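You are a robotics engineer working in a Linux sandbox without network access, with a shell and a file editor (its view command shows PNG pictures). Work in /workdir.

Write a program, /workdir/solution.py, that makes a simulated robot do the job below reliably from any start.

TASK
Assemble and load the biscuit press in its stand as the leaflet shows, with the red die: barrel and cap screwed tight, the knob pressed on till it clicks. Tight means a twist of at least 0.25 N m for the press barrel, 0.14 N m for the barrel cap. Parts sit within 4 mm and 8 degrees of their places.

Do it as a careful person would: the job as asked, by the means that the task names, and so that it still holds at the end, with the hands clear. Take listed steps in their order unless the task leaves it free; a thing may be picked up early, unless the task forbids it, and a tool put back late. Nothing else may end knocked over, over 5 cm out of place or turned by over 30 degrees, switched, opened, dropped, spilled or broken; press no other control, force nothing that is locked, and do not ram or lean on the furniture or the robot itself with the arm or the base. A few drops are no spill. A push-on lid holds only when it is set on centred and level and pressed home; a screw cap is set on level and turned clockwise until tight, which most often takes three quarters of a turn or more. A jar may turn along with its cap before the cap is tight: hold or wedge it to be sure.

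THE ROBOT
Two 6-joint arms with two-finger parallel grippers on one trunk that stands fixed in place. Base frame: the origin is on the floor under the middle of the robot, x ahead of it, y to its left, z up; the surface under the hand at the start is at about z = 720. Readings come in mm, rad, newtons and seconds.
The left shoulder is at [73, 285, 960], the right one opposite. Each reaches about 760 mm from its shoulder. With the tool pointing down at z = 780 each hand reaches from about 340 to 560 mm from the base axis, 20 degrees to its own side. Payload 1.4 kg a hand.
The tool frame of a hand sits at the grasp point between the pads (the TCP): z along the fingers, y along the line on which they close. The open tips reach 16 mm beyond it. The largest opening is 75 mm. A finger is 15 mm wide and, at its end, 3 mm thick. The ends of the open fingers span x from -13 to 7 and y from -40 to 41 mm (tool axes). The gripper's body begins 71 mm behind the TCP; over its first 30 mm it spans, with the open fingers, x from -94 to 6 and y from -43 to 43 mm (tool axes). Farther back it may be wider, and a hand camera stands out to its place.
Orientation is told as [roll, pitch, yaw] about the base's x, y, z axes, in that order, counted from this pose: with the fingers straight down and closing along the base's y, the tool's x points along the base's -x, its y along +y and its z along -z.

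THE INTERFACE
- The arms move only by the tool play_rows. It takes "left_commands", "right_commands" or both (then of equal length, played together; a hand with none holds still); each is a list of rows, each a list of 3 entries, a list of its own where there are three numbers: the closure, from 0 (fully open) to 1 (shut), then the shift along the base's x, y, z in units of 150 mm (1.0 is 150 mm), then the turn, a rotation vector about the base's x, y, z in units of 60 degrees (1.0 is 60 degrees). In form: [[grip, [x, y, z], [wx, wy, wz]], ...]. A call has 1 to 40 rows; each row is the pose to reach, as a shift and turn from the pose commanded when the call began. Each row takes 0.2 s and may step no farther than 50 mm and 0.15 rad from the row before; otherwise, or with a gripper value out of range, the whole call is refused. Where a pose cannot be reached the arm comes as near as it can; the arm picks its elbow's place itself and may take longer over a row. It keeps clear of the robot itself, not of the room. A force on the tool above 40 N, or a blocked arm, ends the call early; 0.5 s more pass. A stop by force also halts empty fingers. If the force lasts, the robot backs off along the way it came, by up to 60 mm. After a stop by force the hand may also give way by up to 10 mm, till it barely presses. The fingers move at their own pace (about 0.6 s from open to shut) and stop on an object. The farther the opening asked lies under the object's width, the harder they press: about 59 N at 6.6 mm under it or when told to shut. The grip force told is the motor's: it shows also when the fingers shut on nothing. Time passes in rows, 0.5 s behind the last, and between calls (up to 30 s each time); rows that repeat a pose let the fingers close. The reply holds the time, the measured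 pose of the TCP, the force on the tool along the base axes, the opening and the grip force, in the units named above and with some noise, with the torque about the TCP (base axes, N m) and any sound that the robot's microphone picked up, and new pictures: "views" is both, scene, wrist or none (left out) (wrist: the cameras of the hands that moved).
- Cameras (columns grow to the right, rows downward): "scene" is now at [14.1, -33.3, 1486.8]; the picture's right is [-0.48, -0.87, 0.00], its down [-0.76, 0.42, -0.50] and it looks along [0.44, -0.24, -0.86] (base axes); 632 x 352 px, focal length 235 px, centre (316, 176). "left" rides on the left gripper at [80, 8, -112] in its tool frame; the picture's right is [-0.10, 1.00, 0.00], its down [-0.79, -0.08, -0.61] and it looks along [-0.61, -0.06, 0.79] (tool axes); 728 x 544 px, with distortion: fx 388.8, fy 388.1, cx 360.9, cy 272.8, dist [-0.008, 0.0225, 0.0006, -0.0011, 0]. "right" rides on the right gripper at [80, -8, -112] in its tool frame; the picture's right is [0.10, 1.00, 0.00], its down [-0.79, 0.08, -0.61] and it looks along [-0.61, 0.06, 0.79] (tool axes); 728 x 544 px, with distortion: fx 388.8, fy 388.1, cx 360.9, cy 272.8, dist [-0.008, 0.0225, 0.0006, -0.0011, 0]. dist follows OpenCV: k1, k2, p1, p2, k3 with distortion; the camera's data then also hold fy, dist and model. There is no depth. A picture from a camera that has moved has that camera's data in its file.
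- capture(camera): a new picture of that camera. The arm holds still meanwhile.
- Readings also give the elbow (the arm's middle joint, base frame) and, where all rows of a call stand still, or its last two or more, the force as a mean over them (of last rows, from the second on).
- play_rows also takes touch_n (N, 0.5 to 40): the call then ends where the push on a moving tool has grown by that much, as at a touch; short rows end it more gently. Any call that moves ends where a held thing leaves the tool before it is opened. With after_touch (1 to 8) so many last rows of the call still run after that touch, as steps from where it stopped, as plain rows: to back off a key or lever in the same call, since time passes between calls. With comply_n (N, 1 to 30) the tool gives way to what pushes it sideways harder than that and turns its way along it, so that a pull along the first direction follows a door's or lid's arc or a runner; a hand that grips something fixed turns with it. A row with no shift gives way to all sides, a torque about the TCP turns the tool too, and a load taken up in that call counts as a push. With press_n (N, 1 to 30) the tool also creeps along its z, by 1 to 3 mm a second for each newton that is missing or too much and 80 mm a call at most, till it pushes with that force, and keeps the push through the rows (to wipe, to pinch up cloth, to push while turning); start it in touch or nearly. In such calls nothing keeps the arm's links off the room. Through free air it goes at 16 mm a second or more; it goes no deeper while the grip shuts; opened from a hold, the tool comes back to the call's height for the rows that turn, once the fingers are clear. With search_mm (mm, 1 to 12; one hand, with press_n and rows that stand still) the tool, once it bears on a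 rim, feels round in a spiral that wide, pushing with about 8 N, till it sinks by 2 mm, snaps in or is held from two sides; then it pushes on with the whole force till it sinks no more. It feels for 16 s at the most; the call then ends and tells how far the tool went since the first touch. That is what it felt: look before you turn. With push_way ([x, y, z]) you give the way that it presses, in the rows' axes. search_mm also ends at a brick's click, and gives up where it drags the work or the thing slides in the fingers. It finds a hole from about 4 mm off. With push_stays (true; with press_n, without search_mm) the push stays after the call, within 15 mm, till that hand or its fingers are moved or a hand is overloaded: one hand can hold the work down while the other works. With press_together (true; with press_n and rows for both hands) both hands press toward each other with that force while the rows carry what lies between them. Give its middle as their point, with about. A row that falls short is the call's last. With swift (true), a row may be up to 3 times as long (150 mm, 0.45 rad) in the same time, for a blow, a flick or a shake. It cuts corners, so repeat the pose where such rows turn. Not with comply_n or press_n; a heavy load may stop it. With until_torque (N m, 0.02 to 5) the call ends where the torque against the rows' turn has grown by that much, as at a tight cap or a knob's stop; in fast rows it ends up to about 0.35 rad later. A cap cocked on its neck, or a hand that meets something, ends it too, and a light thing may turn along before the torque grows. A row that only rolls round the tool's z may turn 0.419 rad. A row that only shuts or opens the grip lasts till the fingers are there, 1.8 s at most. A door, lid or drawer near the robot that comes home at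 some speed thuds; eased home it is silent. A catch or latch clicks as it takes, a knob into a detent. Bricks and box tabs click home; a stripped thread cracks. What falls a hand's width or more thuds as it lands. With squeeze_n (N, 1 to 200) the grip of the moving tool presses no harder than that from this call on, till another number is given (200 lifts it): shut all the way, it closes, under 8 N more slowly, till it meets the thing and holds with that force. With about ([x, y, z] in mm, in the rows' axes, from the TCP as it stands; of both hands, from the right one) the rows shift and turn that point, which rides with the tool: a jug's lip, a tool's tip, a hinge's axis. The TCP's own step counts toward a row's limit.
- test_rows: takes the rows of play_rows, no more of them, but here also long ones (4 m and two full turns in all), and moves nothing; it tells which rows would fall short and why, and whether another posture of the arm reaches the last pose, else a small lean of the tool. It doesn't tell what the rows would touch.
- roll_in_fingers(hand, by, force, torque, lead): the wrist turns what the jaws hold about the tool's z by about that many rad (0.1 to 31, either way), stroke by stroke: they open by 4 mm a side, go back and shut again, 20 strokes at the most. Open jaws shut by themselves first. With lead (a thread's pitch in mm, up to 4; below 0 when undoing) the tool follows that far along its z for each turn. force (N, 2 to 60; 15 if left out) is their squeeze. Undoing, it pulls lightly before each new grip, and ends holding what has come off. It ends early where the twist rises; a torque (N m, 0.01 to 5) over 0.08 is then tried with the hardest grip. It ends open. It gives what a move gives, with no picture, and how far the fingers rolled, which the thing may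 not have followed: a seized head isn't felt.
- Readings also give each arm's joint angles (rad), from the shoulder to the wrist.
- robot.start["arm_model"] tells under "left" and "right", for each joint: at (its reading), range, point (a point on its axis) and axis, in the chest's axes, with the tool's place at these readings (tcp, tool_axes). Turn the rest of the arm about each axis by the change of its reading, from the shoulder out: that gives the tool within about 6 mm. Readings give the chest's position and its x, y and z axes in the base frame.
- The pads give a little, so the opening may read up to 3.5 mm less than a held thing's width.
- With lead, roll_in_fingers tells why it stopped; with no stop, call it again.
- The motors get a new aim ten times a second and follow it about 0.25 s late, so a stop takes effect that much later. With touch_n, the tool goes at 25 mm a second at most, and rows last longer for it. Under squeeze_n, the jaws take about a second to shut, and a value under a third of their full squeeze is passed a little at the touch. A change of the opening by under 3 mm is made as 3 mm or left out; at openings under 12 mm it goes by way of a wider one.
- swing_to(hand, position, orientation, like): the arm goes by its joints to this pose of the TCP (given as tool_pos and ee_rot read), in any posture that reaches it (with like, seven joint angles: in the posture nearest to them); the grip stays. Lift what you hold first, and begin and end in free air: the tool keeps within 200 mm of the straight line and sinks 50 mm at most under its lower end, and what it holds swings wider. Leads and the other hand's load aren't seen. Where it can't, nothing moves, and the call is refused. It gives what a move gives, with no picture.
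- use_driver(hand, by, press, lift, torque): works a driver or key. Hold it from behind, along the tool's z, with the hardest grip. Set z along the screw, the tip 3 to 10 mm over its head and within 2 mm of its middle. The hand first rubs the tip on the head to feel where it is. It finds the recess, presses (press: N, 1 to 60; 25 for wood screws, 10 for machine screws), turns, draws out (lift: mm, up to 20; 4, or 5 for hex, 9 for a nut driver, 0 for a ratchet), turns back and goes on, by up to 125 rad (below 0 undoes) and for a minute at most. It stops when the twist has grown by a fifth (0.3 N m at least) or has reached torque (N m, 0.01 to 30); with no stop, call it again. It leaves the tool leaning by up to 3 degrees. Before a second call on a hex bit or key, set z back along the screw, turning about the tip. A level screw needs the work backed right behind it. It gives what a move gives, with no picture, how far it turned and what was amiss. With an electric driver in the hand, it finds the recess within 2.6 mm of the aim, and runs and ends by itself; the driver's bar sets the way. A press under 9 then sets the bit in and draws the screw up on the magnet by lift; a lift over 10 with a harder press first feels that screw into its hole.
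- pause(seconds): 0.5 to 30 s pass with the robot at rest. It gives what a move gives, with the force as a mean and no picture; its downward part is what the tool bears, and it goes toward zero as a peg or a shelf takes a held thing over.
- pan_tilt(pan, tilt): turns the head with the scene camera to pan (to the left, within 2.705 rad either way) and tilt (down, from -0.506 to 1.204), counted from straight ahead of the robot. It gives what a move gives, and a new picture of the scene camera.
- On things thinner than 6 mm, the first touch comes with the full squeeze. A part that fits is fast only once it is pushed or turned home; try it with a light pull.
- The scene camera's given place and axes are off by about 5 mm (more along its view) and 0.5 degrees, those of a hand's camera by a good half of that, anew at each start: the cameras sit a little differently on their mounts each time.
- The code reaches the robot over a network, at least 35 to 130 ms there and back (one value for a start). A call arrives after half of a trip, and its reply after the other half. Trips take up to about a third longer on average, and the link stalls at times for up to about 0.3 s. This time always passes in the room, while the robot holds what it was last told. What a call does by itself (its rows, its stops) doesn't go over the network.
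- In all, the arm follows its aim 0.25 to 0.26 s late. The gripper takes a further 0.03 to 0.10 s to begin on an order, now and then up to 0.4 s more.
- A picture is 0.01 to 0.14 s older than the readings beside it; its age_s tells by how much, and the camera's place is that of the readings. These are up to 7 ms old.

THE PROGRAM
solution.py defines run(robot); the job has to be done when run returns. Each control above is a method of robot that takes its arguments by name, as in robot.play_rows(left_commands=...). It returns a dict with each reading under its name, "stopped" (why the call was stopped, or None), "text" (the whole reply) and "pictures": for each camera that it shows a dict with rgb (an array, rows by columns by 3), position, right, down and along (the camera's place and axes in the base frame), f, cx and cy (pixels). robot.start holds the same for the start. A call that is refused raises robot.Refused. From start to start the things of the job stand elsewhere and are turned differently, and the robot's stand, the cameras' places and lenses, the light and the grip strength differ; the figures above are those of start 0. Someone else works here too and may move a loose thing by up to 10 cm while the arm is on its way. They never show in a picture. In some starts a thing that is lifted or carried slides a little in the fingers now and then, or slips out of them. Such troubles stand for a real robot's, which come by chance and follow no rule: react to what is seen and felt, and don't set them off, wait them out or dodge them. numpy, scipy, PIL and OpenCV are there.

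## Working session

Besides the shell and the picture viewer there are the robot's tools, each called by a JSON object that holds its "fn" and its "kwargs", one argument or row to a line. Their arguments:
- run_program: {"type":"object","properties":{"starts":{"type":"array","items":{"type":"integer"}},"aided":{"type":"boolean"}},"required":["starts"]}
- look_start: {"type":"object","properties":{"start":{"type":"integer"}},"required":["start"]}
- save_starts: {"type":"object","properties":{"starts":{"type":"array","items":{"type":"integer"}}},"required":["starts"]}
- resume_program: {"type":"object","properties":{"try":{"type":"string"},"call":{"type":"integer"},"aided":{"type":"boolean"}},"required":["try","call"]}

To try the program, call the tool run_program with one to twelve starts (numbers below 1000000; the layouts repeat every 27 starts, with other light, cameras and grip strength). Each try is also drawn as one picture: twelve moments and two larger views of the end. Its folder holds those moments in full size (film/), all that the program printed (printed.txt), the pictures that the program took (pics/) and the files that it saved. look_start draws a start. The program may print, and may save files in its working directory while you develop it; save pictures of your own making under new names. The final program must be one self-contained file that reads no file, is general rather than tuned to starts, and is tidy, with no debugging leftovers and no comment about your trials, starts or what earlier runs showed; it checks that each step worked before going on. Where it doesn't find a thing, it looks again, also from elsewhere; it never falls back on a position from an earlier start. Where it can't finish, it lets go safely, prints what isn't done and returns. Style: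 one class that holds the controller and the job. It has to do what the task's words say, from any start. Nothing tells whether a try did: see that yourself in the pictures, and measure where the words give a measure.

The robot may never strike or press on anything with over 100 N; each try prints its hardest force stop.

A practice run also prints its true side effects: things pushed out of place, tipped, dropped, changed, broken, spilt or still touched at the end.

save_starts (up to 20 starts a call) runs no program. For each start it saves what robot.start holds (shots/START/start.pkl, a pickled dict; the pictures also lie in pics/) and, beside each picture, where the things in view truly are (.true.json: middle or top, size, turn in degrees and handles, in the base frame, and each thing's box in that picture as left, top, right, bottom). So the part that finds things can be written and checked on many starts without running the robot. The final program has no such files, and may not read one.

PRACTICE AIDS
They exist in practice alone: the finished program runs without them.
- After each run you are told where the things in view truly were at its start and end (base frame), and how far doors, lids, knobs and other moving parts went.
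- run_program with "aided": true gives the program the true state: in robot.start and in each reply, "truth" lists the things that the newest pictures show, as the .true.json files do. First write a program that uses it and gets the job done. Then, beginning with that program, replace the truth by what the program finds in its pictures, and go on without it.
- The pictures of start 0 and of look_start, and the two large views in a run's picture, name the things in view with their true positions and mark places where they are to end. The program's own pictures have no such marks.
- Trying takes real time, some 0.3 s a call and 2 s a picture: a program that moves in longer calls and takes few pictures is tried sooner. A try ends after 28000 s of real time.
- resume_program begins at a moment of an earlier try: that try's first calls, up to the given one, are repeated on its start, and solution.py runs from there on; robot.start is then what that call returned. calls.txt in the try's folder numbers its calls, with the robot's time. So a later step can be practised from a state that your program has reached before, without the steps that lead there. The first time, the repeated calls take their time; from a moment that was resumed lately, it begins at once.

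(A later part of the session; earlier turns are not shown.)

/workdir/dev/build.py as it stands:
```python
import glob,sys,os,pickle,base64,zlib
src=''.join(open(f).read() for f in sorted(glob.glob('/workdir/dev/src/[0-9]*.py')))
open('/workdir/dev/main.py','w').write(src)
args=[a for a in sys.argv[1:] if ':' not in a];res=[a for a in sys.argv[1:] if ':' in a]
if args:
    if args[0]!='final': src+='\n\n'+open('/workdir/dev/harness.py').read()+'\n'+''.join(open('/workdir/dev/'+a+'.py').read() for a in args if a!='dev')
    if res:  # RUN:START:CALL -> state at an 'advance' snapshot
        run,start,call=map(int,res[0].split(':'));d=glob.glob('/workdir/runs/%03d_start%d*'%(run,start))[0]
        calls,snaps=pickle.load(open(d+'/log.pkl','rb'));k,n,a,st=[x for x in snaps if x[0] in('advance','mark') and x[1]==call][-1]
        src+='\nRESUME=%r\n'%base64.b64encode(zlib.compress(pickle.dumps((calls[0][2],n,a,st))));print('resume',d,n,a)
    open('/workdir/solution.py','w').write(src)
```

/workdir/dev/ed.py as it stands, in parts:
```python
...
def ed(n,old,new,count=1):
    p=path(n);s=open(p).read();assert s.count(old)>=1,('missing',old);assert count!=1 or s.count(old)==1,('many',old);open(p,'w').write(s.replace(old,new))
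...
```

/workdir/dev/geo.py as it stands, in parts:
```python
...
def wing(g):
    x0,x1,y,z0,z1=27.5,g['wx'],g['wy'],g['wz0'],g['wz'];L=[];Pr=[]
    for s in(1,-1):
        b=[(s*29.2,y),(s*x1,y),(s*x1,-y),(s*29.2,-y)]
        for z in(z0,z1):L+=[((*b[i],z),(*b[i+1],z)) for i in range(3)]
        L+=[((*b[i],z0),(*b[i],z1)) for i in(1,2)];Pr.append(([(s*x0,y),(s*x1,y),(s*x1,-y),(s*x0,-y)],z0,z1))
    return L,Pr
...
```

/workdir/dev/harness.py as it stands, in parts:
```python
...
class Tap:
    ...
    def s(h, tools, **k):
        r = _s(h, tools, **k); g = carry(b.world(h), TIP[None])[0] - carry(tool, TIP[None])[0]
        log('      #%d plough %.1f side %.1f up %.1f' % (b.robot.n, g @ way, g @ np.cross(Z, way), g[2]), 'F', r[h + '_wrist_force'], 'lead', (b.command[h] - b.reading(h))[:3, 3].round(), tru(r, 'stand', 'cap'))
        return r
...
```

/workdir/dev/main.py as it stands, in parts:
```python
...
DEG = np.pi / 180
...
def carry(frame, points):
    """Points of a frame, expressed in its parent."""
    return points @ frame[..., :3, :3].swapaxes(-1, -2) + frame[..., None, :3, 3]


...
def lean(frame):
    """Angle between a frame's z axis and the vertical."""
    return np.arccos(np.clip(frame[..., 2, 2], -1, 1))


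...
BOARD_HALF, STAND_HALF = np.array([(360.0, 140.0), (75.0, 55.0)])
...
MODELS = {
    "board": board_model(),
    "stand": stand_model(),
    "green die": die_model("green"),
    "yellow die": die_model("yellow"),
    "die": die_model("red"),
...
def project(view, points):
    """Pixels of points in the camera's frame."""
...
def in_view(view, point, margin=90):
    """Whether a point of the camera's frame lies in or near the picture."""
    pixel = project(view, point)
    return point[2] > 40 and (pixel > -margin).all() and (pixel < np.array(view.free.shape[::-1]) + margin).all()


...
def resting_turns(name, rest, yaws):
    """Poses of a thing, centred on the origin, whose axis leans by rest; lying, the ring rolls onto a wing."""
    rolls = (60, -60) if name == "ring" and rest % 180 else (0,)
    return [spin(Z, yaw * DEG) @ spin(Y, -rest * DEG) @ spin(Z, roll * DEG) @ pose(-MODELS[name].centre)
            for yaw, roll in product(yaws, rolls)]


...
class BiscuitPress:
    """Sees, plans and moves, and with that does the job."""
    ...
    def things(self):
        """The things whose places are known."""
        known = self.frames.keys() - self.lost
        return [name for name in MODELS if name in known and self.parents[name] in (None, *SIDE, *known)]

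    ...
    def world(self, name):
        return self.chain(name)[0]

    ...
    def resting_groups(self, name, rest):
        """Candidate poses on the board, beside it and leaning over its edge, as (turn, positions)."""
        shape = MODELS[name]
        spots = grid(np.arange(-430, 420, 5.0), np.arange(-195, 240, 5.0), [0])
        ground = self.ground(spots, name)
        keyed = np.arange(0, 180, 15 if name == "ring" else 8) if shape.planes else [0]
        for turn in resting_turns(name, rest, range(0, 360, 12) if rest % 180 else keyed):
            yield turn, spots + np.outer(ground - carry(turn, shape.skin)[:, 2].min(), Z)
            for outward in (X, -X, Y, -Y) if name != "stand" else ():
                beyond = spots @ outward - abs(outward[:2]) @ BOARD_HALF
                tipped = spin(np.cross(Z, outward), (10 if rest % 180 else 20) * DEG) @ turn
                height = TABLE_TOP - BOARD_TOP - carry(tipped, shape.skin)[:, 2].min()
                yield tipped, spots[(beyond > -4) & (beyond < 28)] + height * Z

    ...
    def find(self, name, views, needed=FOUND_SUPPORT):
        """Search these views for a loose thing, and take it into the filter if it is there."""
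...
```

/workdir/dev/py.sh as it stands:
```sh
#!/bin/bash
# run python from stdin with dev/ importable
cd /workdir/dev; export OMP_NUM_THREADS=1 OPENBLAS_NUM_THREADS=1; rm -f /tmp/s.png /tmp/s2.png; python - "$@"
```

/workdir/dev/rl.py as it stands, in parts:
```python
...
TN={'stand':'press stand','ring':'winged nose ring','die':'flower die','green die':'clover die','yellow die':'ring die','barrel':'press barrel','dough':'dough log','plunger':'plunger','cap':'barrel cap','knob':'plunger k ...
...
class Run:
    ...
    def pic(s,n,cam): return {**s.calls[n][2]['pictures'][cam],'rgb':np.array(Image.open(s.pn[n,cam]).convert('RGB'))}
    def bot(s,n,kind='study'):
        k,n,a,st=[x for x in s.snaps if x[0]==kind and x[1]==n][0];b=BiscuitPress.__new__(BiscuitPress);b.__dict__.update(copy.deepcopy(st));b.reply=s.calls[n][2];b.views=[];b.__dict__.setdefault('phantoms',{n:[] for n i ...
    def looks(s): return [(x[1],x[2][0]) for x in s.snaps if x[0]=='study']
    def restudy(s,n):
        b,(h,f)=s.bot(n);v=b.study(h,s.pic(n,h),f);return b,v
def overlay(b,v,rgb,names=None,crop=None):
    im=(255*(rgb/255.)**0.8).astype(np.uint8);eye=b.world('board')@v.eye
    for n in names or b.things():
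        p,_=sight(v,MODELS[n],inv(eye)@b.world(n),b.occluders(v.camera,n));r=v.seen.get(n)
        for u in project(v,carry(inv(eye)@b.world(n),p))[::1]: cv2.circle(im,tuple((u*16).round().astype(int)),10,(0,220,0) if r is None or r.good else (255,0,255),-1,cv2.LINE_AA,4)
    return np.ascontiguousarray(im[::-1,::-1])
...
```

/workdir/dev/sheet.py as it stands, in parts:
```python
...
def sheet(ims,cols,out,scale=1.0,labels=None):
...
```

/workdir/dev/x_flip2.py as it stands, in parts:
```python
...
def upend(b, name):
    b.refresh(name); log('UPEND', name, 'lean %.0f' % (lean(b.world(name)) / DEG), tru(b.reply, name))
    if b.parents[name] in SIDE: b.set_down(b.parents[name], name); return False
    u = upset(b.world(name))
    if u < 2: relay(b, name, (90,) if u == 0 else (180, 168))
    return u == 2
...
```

```bash
cd /workdir; for s in 117 32; do echo "== $s"; grep -a 'UPEND\|PLAN\|relay\| find \|recover\| pick \|set_down' runs/051_start$s/out.txt | cut -c1-200 | tail -52; done
```

```text
== 117
UPEND ring lean 0 ri[456 29 742 y-168 t0]
relay ring R{hand=left cost=4.85 spots=([460.7 -39.6 759.6]<90)}
#46 t118 pick ring R{hand=left cost=4.85 spots=([460.7 -39.6 759.6]<90)}
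#59 t149 set_down left ring ([460.7 -39.6 759.6]<90)
#75 t188 find ring 2 views 0.55 -> False 21.1s
#88 t221 find ring 8 views 0.45 -> True 43.0s
UPEND ring lean 84 ri[465 -18 759 y0 t90]
no relay
UPEND ring lean 84 ri[465 -18 759 y0 t90]
no relay
UPEND ring lean 84 ri[465 -18 759 y0 t90]
no relay
UPEND failed it failed at every attempt
   PLAN ring lean 84 g 53 to [] ri[465 -18 759 y0 t90]
#88 t221 pick ring R{hand=left cost=7.27 spots=()}
   PLAN ring lean 97 g 53 to [0] ri[465 -18 759 y0 t90]
#92 t259 pick ring R{hand=left cost=8.30 spots=([465.9  92.8 730. ]<0)}
#99 t285 find ring 2 views 0.55 -> False 20.4s
#112 t319 find ring 8 views 0.45 -> False 49.2s
#126 t372 find ring 14 views 0.40 -> True 55.0s
   PLAN ring lean 82 g 53 to [] ri[465 -18 759 y0 t90]
#126 t372 pick ring R{hand=right cost=6.62 spots=()}
   PLAN ring lean 93 g 67 to [0] ri[465 -18 759 y0 t90]
#129 t408 pick ring R{hand=right cost=7.93 spots=([401.4 -24.1 730. ]<0,[401.4 -24.1 730. ]<0,[401.4 -24.1 730. ]<0,[399.3 -84.1 730. ]<0)}
#138 t458 find ring 2 views 0.55 -> False 12.6s
#152 t494 find ring 8 views 0.45 -> False 44.8s
#166 t547 find ring 14 views 0.40 -> False 57.0s
#180 t604 find ring 20 views 0.33 -> True 57.7s
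#184 t644 find cap 2 views 0.55 -> True 0.5s
   PLAN ring lean 78 g 53 to [0] ri[465 -18 759 y0 t90]
#184 t644 pick ring R{hand=left cost=8.30 spots=([467.8 154.3 730. ]<0)}
#192 t670 find ring 2 views 0.55 -> False 14.0s
#205 t704 find ring 8 views 0.45 -> True 42.1s
   PLAN ring lean 136 g -112 to [0] ri[465 -18 759 y0 t90]
#205 t704 pick ring R{hand=left cost=7.98 spots=([401.7 -23.6 730. ]<0,[401.7 -23.6 730. ]<0,[401.7 -23.6 730. ]<0,[399.6 -83.5 730. ]<0)}
#215 t754 find ring 2 views 0.55 -> False 10.1s
#228 t785 find ring 8 views 0.45 -> False 39.4s
#242 t838 find ring 14 views 0.40 -> False 45.8s
#256 t896 find ring 20 views 0.33 -> True 48.0s
   PLAN ring lean 84 g 45 to [] ri[465 -18 759 y0 t90]
#256 t896 pick ring R{hand=left cost=5.94 spots=()}
#264 t945 find ring 2 views 0.55 -> False 11.8s
#277 t978 find ring 8 views 0.45 -> False 41.0s
#291 t1031 find ring 14 views 0.40 -> True 47.0s
   PLAN ring lean 82 g 53 to [] ri[465 -18 759 y0 t90]
#291 t1031 pick ring R{hand=right cost=9.60 spots=()}
#300 t1082 find ring 2 views 0.55 -> False 12.5s
#314 t1119 find ring 8 views 0.45 -> False 41.5s
#328 t1172 find ring 14 views 0.40 -> False 46.3s
#342 t1229 find ring 20 views 0.33 -> True 43.5s
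   PLAN ring lean 84 g 45 to [] ri[465 -18 759 y0 t90]
#342 t1229 pick ring R{hand=left cost=6.86 spots=()}
== 32
#24 t49 find green die 10 views -> True 1.4s
#24 t49 find yellow die 10 views -> True 1.6s
#24 t49 find die 10 views -> True 1.9s
#24 t49 find knob 10 views -> True 1.0s
#24 t49 find dough 10 views -> True 2.1s
#24 t49 find cap 10 views -> True 3.4s
#24 t49 find barrel 10 views -> True 32.1s
#24 t49 find ring 10 views -> True 104.5s
#24 t49 find plunger 10 views -> True 1.7s
UPEND ring lean 20 ri[268 139 741 y87 t20]
relay ring R{hand=right cost=4.62 spots=([299.   95.3 759.6]<90)}
#24 t49 pick ring R{hand=right cost=4.62 spots=([299.   95.3 759.6]<90)}
#37 t108 set_down right ring ([299.   95.3 759.6]<90)
#53 t149 find ring 2 views 0.55 -> False 16.5s
#67 t190 find ring 8 views 0.45 -> True 55.3s
#72 t230 find barrel 2 views 0.55 -> True 2.7s
UPEND ring lean 91 ri[323 79 759 y-133 t90]
relay ring R{hand=left cost=6.74 spots=([306.6 149.3 760.7]<168)}
#72 t230 pick ring R{hand=left cost=6.74 spots=([306.6 149.3 760.7]<168)}
#83 t256 set_down left ring ([306.6 149.3 760.7]<168)
#96 t287 find ring 2 views 0.55 -> True 17.9s
UPEND ring lean 180 ri[324 139 742 y99 t180]
   PLAN ring lean 180 g -180 to [180] ri[324 139 742 y99 t180]
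#96 t287 pick ring R{hand=left cost=17.50 spots=([304.3 147.9 754.3]<180)}
#107 t338 set_down left ring ([304.3 147.9 754.3]<180)
   PLAN ring lean 179 g -135 to [90] ri[322 143 742 y-40 t180]
#116 t357 pick ring R{hand=left cost=14.95 spots=([300.8 220.  758.6]<90)}
#127 t387 set_down left ring ([300.8 220.  758.6]<90)
   PLAN ring lean 88 g 38 to [] ri[330 198 759 y174 t90]
#136 t410 pick ring R{hand=left cost=4.41 spots=()}
#144 t435 find ring 2 views 0.55 -> False 21.7s
#157 t472 find ring 8 views 0.45 -> False 43.1s
#171 t526 find ring 14 views 0.40 -> True 40.2s
   PLAN ring lean 90 g 77 to [0] ri[330 198 759 y174 t90]
#171 t526 pick ring R{hand=left cost=23.14 spots=([311.3  27.8 730. ]<0,[311.3  27.8 730. ]<0,[311.3  27.8 730. ]<0,[308.2  87.7 730. ]<0)}
   PLAN ring lean 81 g -52 to [0] ri[330 198 759 y174 t90]
#175 t570 pick ring R{hand=left cost=25.86 spots=([311.3  27.8 730. ]<0,[311.3  27.8 730. ]<0,[311.3  27.8 730. ]<0,[308.2  87.7 730. ]<0)}
#183 t608 find ring 2 views 0.55 -> False 8.9s
#196 t638 find ring 8 views 0.45 -> False 50.1s
#210 t693 find ring 14 views 0.40 -> False 52.9s
#224 t750 find ring 20 views 0.33 -> True 46.0s
   PLAN ring lean 82 g 45 to [] ri[330 198 759 y174 t90]
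#224 t750 pick ring R{hand=left cost=5.23 spots=()}
   PLAN ring lean 100 g 88 to [0] ri[330 198 759 y174 t90]
#228 t790 pick ring R{hand=left cost=8.07 spots=([311.6  27.8 730. ]<0,[311.6  27.8 730. ]<0,[311.6  27.8 730. ]<0,[308.5  87.7 730. ]<0)}
#235 t821 find ring 2 views 0.55 -> True 14.0s
   PLAN ring lean 30 g -58 to [0] ri[330 198 759 y174 t90]
#235 t821 pick ring R{hand=right cost=8.09 spots=([311.5  28.  730. ]<0,[311.5  28.  730. ]<0,[311.5  28.  730. ]<0,[308.4  87.9 730. ]<0)}
#243 t875 find ring 2 views 0.55 -> False 11.8s
#257 t910 find ring 8 views 0.45 -> False 42.3s
#271 t964 find ring 14 views 0.40 -> False 42.6s
#285 t1022 find ring 20 views 0.33 -> False 41.5s
```

```bash
cd /workdir/dev; cat t_find.py | head -30; ./py.sh <<'E' 2>&1 | cut -c1-250
from rl import *
ims=[]
for rn,st,lo,hi in((51,117,70,130),(51,32,133,145)):
    r=Run(rn,st);k=0
    for n,h in r.looks():
        if not lo<n<hi: continue
        b,(h,eye)=r.bot(n,'studied');b0,v=r.restudy(n);v.eye=eye;rgb=r.pic(n,h)['rgb']
        T=[t for t in r.calls[n][2]['truth'] if 'nose' in t['name']]
        if not T: continue
        cam=carry(inv(b.world('board')@eye),np.array([T[0]['centre']]))
        if not in_view(v,cam[0],-40) or cam[0,2]>330: continue
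        c=project(v,cam)[0];sz=int(388*120/cam[0,2])
        o=overlay(b,v,rgb,['ring']) if 'ring' in b.things() else np.ascontiguousarray((255*(rgb/255.)**0.8).astype(np.uint8)[::-1,::-1])
        ims.append(cv2.resize(cv2.getRectSubPix(o,(sz,sz),(int(727-c[0]),int(543-c[1]))),(330,330),interpolation=cv2.INTER_CUBIC));k+=1
        print(st,n,T[0]['yaw'],v.seen['ring'].support if 'ring' in v.seen else None)
        if k>=7: break
sheet(ims,4,'/tmp/s.png',1.0,list(range(len(ims))))
E
```

```text
from rl import *
import os
for d in [d for n in sys.argv[1].split(',') for d in dirs(n)]:
    if len(sys.argv)>2 and d.split('start')[-1] not in sys.argv[2].split(',') or not os.path.exists(d+'/log.pkl'): continue
    r=Run(d);L=r.looks()[:10];b,_=r.bot(L[0][0]);b.lost=set();b.sounds=[];views=[];prev=L[0][0]
    for n,h in L:
        for i in range(prev,n+1): b.note(r.calls[i][2])
        prev=n;views.append(b.study(h,r.pic(n,h),r.bot(n)[1][1]))
    out=[];t=time.time();V=BiscuitPress.verify
    for name in MODELS:
        if name in b.frames: continue
        sc=[];b.verify=lambda *a:(sc.append(V(b,*a)),sc[-1])[1]
        ok=b.find(name,views)
        sc=[b.likeliest(name,[x]) for x in sc if x[0]>0]
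        sc.sort(key=lambda x:-x[0]);c=lambda f:carry(f,MODELS[name].centre[None])[0]
        second=next((x[0] for x in sc if norm(c(x[1])-c(sc[0][1]))>20),0)
        e=terr(b,r.start,name) if ok else None
        out.append('%s %.2f/%.2f'%(name.replace(' die','')[:3],sc[0][0] if sc else 0,second)+(' MISSING' if not ok else ' BAD %s %.0f'%e if norm(e[0])>5 or abs(e[1])>6 else ''))
    print(d.split('/')[-1],'%.0fs'%(time.time()-t),' | '.join(out),flush=True)
117 73 0.0 None
117 75 0.0 None
117 117 0.0 None
32 136 174.0 0.40985075800038484
32 139 174.0 0.2244785003279893
32 142 174.0 None
32 144 174.0 None
```

View /tmp/s.png

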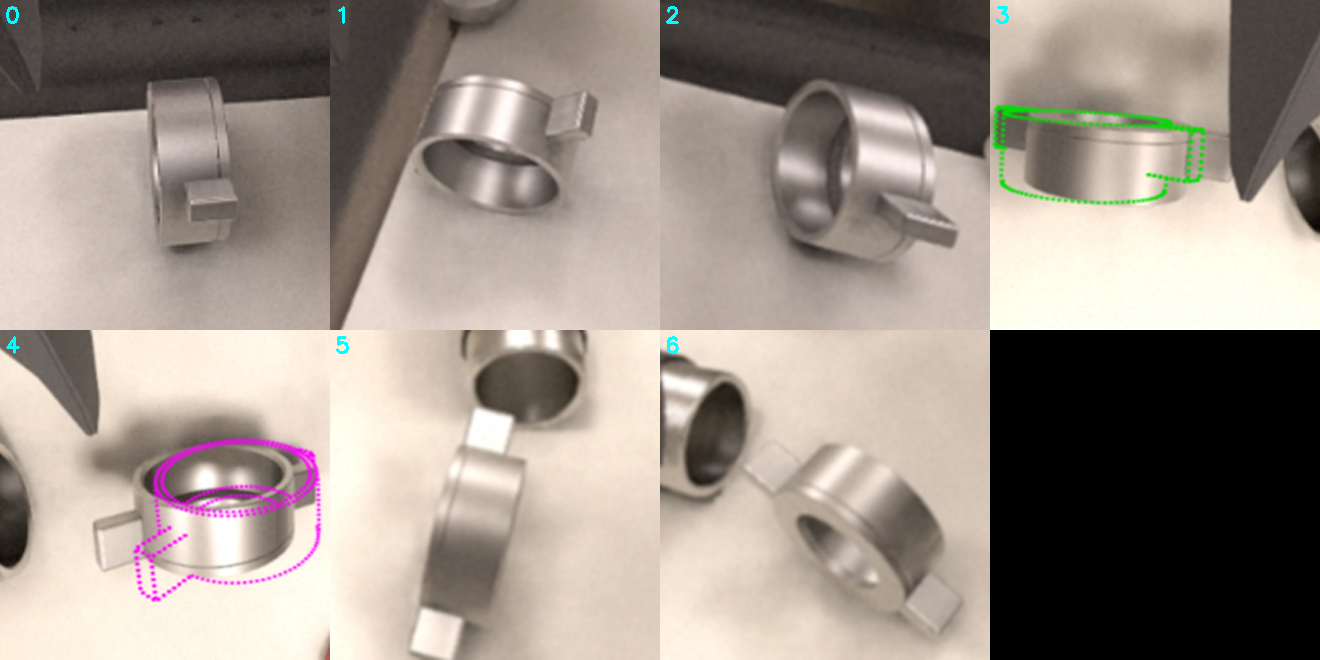

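```bash
cd /workdir/dev; ./py.sh <<'E'
from ed import *
ed(4,'''    """Poses of a thing, centred on the origin, whose axis leans by rest; lying, the ring rolls onto a wing."""
    rolls = (60, -60) if''','''    """Poses of a thing, centred on the origin, whose axis leans by rest; lying, the ring rolls between its wings."""
    rolls = (60, 90, 120) if''')
E
python build.py >/dev/null
cat > t_refind.py <<'E'
from rl import *
def refind(rn,st,lo,hi,name,needed=0.45):
    r=Run(rn,st);L=[(n,h) for n,h in r.looks() if lo<n<=hi];views=[]
    for n,h in L:
        b,v=r.restudy(n);views.append(v)
    b.lost.add(name);b.phantoms[name]=[];t=time.time();V=BiscuitPress.verify;sc=[];b.verify=lambda *a:(sc.append(V(b,*a)),sc[-1])[1]
    ok=b.find(name,views,needed)
    T=[t for c in r.calls[lo:hi+1] for t in c[2].get('truth',[]) if t['name']==TN[name]][-1]
    sc.sort(key=lambda x:-x[0]);B=b.world('board')
    print(st,len(views),ok,'%.0fs'%(time.time()-t),T['centre'],T['yaw'],T['tilt'])
    for s,f in sc[:4]: print('    %.2f'%s,carry(B@f,MODELS[name].centre[None])[0],'lean %.0f'%(lean(f)/DEG),'axis %.0f'%np.degrees(np.arctan2(*(B@f)[1::-1,2])),'wing %.0f'%np.degrees(np.arcsin(f[2,0])),flush=True)
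E
(./py.sh <<'E'
from t_refind import *
refind(51,117,70,75,'ring');refind(51,117,70,88,'ring');refind(51,117,93,112,'ring')
E
) & (./py.sh <<'E'
from t_refind import *
refind(51,32,139,144,'ring');refind(51,32,139,157,'ring');refind(51,32,48,53,'ring')
E
); wait
```

```text
117 2 True 16s [465.0, -18.0, 759.0] 0.0 90
    0.60 [ 459.8 -371.9  731.8] lean 38 axis -92 wing 19
    0.57 [ 460.2 -371.   732. ] lean 38 axis -92 wing 32
    0.57 [ 449.5 -373.3  731.5] lean 143 axis 88 wing -16
    0.55 [ 458.3 -369.9  735.7] lean 37 axis -92 wing 27
32 2 True 20s [330.0, 198.0, 759.0] 174.0 90
    0.64 [217.   -7.6 749.2] lean 86 axis 0 wing -77
    0.61 [217.   -7.1 748.6] lean 86 axis 0 wing -60
    0.59 [216.9  -7.6 748.9] lean 87 axis 1 wing -86
    0.59 [216.8  -8.1 749.5] lean 87 axis 0 wing -43
117 8 True 52s [465.0, -18.0, 759.0] 0.0 90
    0.73 [225.8 236.9 758.9] lean 84 axis -2 wing -59
    0.68 [225.6 235.  760.1] lean 84 axis -2 wing -46
    0.68 [226.6 233.5 750.4] lean 84 axis -2 wing -59
    0.68 [226.3 234.4 753.3] lean 84 axis -2 wing -73
32 8 False 52s [330.0, 198.0, 759.0] 174.0 90
    0.56 [ 246.5 -361.8  749. ] lean 89 axis 6 wing -54
    0.56 [ 246.4 -361.2  748.9] lean 89 axis 6 wing -59
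    0.55 [ 246.1 -358.5  748.7] lean 89 axis 7 wing -14
    0.52 [563.1 -90.2 731.1] lean 41 axis 3 wing -39
32 2 True 18s [323.0, 79.0, 759.0] -133.0 90
    0.61 [308.1  86.4 754.8] lean 92 axis -42 wing -38
    0.61 [308.1  86.3 754.9] lean 92 axis -43 wing -39
    0.59 [374.5 434.  735.3] lean 148 axis -86 wing -31
    0.58 [298.9 431.3 735.9] lean 150 axis -92 wing 8
117 9 False 57s [465.0, -18.0, 759.0] 0.0 90
    0.50 [228.2 -88.5 749.3] lean 81 axis 13 wing -81
    0.49 [228.5 -87.9 750.2] lean 81 axis 13 wing -52
    0.49 [531.3 103.7 732.5] lean 41 axis -3 wing -31
    0.48 [530.9 112.  732.3] lean 42 axis -2 wing -37
```

```bash
cd /workdir/dev; ./py.sh <<'E'
from ed import *
ed(5,'''        ground = self.ground(spots, name)
        keyed''','''        if name == "ring" and rest % 180:       # on edge, it would roll off anywhere else
            spots = spots[(abs(spots[:, :2]) < BOARD_HALF - 25).all(1)]
        ground = self.ground(spots, name)
        keyed''')
E
python build.py >/dev/null
(./py.sh <<'E'
from t_refind import *
refind(51,117,70,75,'ring');refind(51,117,70,88,'ring');refind(51,117,93,112,'ring')
E
) & (./py.sh <<'E'
from t_refind import *
refind(51,32,139,144,'ring');refind(51,32,139,157,'ring');refind(51,32,48,53,'ring')
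E
); wait
```

```text
117 2 True 9s [465.0, -18.0, 759.0] 0.0 90
    0.63 [467.1 -25.5 758.4] lean 90 axis 88 wing -34
    0.60 [ 459.8 -371.9  731.8] lean 38 axis -92 wing 19
    0.57 [ 460.2 -371.   732. ] lean 38 axis -92 wing 32
    0.55 [463.2 -25.8 756.6] lean 90 axis 86 wing -43
32 2 True 11s [330.0, 198.0, 759.0] 174.0 90
    0.66 [314.8 203.1 756. ] lean 91 axis -94 wing -28
    0.58 [313.3 203.5 758.2] lean 90 axis -95 wing -29
    0.55 [313.4 203.  758.2] lean 91 axis -97 wing 16
    0.55 [ 561.7 -131.   744.5] lean 32 axis 0 wing -16
117 8 True 25s [465.0, -18.0, 759.0] 0.0 90
    0.63 [467.3 -25.8 757.8] lean 91 axis 88 wing -35
    0.55 [466.7 -25.3 758.6] lean 90 axis 88 wing -27
    0.49 [467.2 -25.8 757.7] lean 92 axis 87 wing -74
    0.46 [467.  -25.7 758. ] lean 92 axis 87 wing -66
32 8 True 25s [330.0, 198.0, 759.0] 174.0 90
    0.56 [559.7  -3.6 730. ] lean 138 axis -177 wing 16
    0.56 [558.   -5.2 731.6] lean 138 axis -177 wing 28
    0.55 [559.1  -2.4 730.5] lean 138 axis -177 wing 31
    0.53 [558.4  -0.8 731.3] lean 139 axis -177 wing -16
32 2 True 10s [323.0, 79.0, 759.0] -133.0 90
    0.59 [307.5  85.6 756. ] lean 92 axis -42 wing -35
    0.59 [300.7 430.3 737.2] lean 149 axis -89 wing 5
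    0.58 [383.1 430.9 737.9] lean 150 axis -90 wing 6
    0.58 [308.1  86.5 754.7] lean 91 axis -42 wing -38
117 9 True 26s [465.0, -18.0, 759.0] 0.0 90
    0.59 [466.6 -25.2 758.8] lean 90 axis 88 wing -34
    0.58 [466.5 -25.3 758.8] lean 91 axis 89 wing -44
    0.51 [466.6 -25.3 758.9] lean 90 axis 88 wing -56
    0.46 [466.6 -25.3 758.9] lean 90 axis 89 wing 20
```

```bash
cd /workdir/dev; ./py.sh <<'E'
from ed import *
ed(4,'''lying, the ring rolls between its wings."""
    rolls = (60, 90, 120) if''','''lying, the ring rolls onto a wing."""
    rolls = (60, -60) if''')
E
python build.py >/dev/null
sed -i "s/b.lost=set();b.sounds=\[\];/b.lost=set();b.sounds=[];b.__dict__.setdefault('blocked',[]);/" t_find.py
(timeout 560 ./py.sh <<'E' > /tmp/f1.txt 2>&1
import sys
sys.argv=['x','44']
exec(open('t_find.py').read())
E
) & (timeout 560 ./py.sh <<'E' > /tmp/f2.txt 2>&1
import sys
sys.argv=['x','34,32','69,71,72,73,74,75,63,60,59,62,67,77,80']
exec(open('t_find.py').read())
E
); wait; cat /tmp/f1.txt /tmp/f2.txt | cut -c1-260
```

```text
044_start56 22s gre 0.76/0.00 | yel 0.86/0.32 | die 0.80/0.31 | kno 0.80/0.20 | dou 0.88/0.11 | cap 0.83/0.25 | bar 0.68/0.26 | rin 0.69/0.27 | plu 0.67/0.25
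044_start57 25s gre 0.81/0.00 | yel 0.89/0.29 | die 0.75/0.28 | kno 0.82/0.19 | dou 0.87/0.10 | cap 0.71/0.59 | bar 0.69/0.35 | rin 0.78/0.44 | plu 0.71/0.17
044_start65 23s gre 0.74/0.00 | yel 0.88/0.32 | die 0.76/0.22 | kno 0.84/0.00 | dou 0.81/0.23 | cap 0.82/0.31 | bar 0.79/0.31 | rin 0.73/0.00 | plu 0.68/0.21
044_start66 35s gre 0.81/0.00 | yel 0.90/0.39 | die 0.85/0.34 | kno 0.78/0.06 | dou 0.90/0.19 | cap 0.57/0.38 | bar 0.62/0.35 | rin 0.76/0.24 | plu 0.72/0.27
044_start70 33s gre 0.81/0.00 | yel 0.82/0.32 | die 0.80/0.29 | kno 0.72/0.00 | dou 0.80/0.21 | cap 0.56/0.51 | bar 0.40/0.38 MISSING | rin 0.69/0.27 | plu 0.67/0.16
044_start76 49s gre 0.74/0.00 | yel 0.87/0.29 | die 0.70/0.28 | kno 0.74/0.19 | dou 0.83/0.22 | cap 0.60/0.47 | bar 0.67/0.39 | rin 0.61/0.37 | plu 0.71/0.18
044_start78 41s gre 0.82/0.00 | yel 0.86/0.29 | die 0.81/0.27 | kno 0.80/0.00 | dou 0.88/0.10 | cap 0.75/0.59 | bar 0.80/0.38 | rin 0.62/0.42 | plu 0.67/0.34
044_start110 22s gre 0.74/0.16 | yel 0.83/0.28 | die 0.81/0.30 | kno 0.82/0.14 | dou 0.84/0.00 | cap 0.81/0.46 | bar 0.71/0.41 | rin 0.71/0.30 | plu 0.70/0.22
034_start60 23s gre 0.79/0.00 | yel 0.85/0.28 | die 0.77/0.23 | kno 0.74/0.00 | dou 0.87/0.29 | cap 0.79/0.62 | bar 0.69/0.37 | rin 0.72/0.28 | plu 0.67/0.20
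034_start63 38s gre 0.79/0.00 | yel 0.73/0.37 | die 0.82/0.23 | kno 0.80/0.22 | dou 0.83/0.13 | cap 0.85/0.50 | bar 0.63/0.34 | rin 0.60/0.40 | plu 0.73/0.20
034_start69 37s gre 0.78/0.00 | yel 0.87/0.34 | die 0.82/0.34 | kno 0.81/0.14 | dou 0.83/0.03 | cap 0.76/0.47 | bar 0.77/0.46 | rin 0.67/0.36 | plu 0.54/0.29
034_start71 40s gre 0.84/0.00 | yel 0.89/0.29 | die 0.79/0.25 | kno 0.81/0.16 | dou 0.63/0.27 | cap 0.79/0.51 | bar 0.67/0.44 | rin 0.73/0.00 | plu 0.63/0.28
034_start72 35s gre 0.73/0.00 | yel 0.86/0.31 | die 0.78/0.26 | kno 0.74/0.00 | dou 0.88/0.12 | cap 0.89/0.52 | bar 0.73/0.33 | rin 0.70/0.32 | plu 0.64/0.15
034_start73 37s gre 0.84/0.00 | yel 0.85/0.31 | die 0.82/0.28 | kno 0.75/0.02 | dou 0.91/0.00 | cap 0.79/0.36 | bar 0.72/0.41 | rin 0.68/0.43 | plu 0.47/0.25 BAD [-3.7 -9.1  5. ] -3
034_start74 24s gre 0.82/0.00 | yel 0.88/0.28 | die 0.78/0.25 | kno 0.79/0.00 | dou 0.89/0.19 | cap 0.83/0.37 | bar 0.66/0.35 | rin 0.71/0.51 | plu 0.77/0.20
034_start75 22s gre 0.69/0.00 | yel 0.83/0.31 | die 0.81/0.26 | kno 0.79/0.00 | dou 0.88/0.21 | cap 0.68/0.26 | bar 0.68/0.37 | rin 0.75/0.34 | plu 0.69/0.28
032_start59 21s gre 0.70/0.00 | yel 0.59/0.35 | die 0.81/0.25 | kno 0.77/0.00 | dou 0.84/0.16 | cap 0.88/0.35 | bar 0.75/0.44 | rin 0.65/0.20 | plu 0.66/0.32
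032_start62 52s gre 0.79/0.00 | yel 0.85/0.38 | die 0.74/0.27 | kno 0.83/0.21 | dou 0.89/0.14 | cap 0.80/0.36 | bar 0.63/0.45 | rin 0.63/0.26 | plu 0.62/0.25
032_start67 31s gre 0.81/0.00 | yel 0.86/0.34 | die 0.78/0.31 | kno 0.80/0.12 | dou 0.87/0.15 | cap 0.63/0.49 | bar 0.74/0.37 | rin 0.73/0.38 | plu 0.66/0.19
032_start77 22s gre 0.75/0.00 | yel 0.86/0.39 | die 0.73/0.25 | kno 0.84/0.00 | dou 0.86/0.16 | cap 0.92/0.23 | bar 0.72/0.00 | rin 0.67/0.22 | plu 0.66/0.17
032_start80 20s gre 0.76/0.00 | yel 0.84/0.35 | die 0.85/0.28 | kno 0.78/0.00 | dou 0.82/0.18 | cap 0.86/0.54 | bar 0.70/0.29 | rin 0.75/0.28 | plu 0.66/0.30
```

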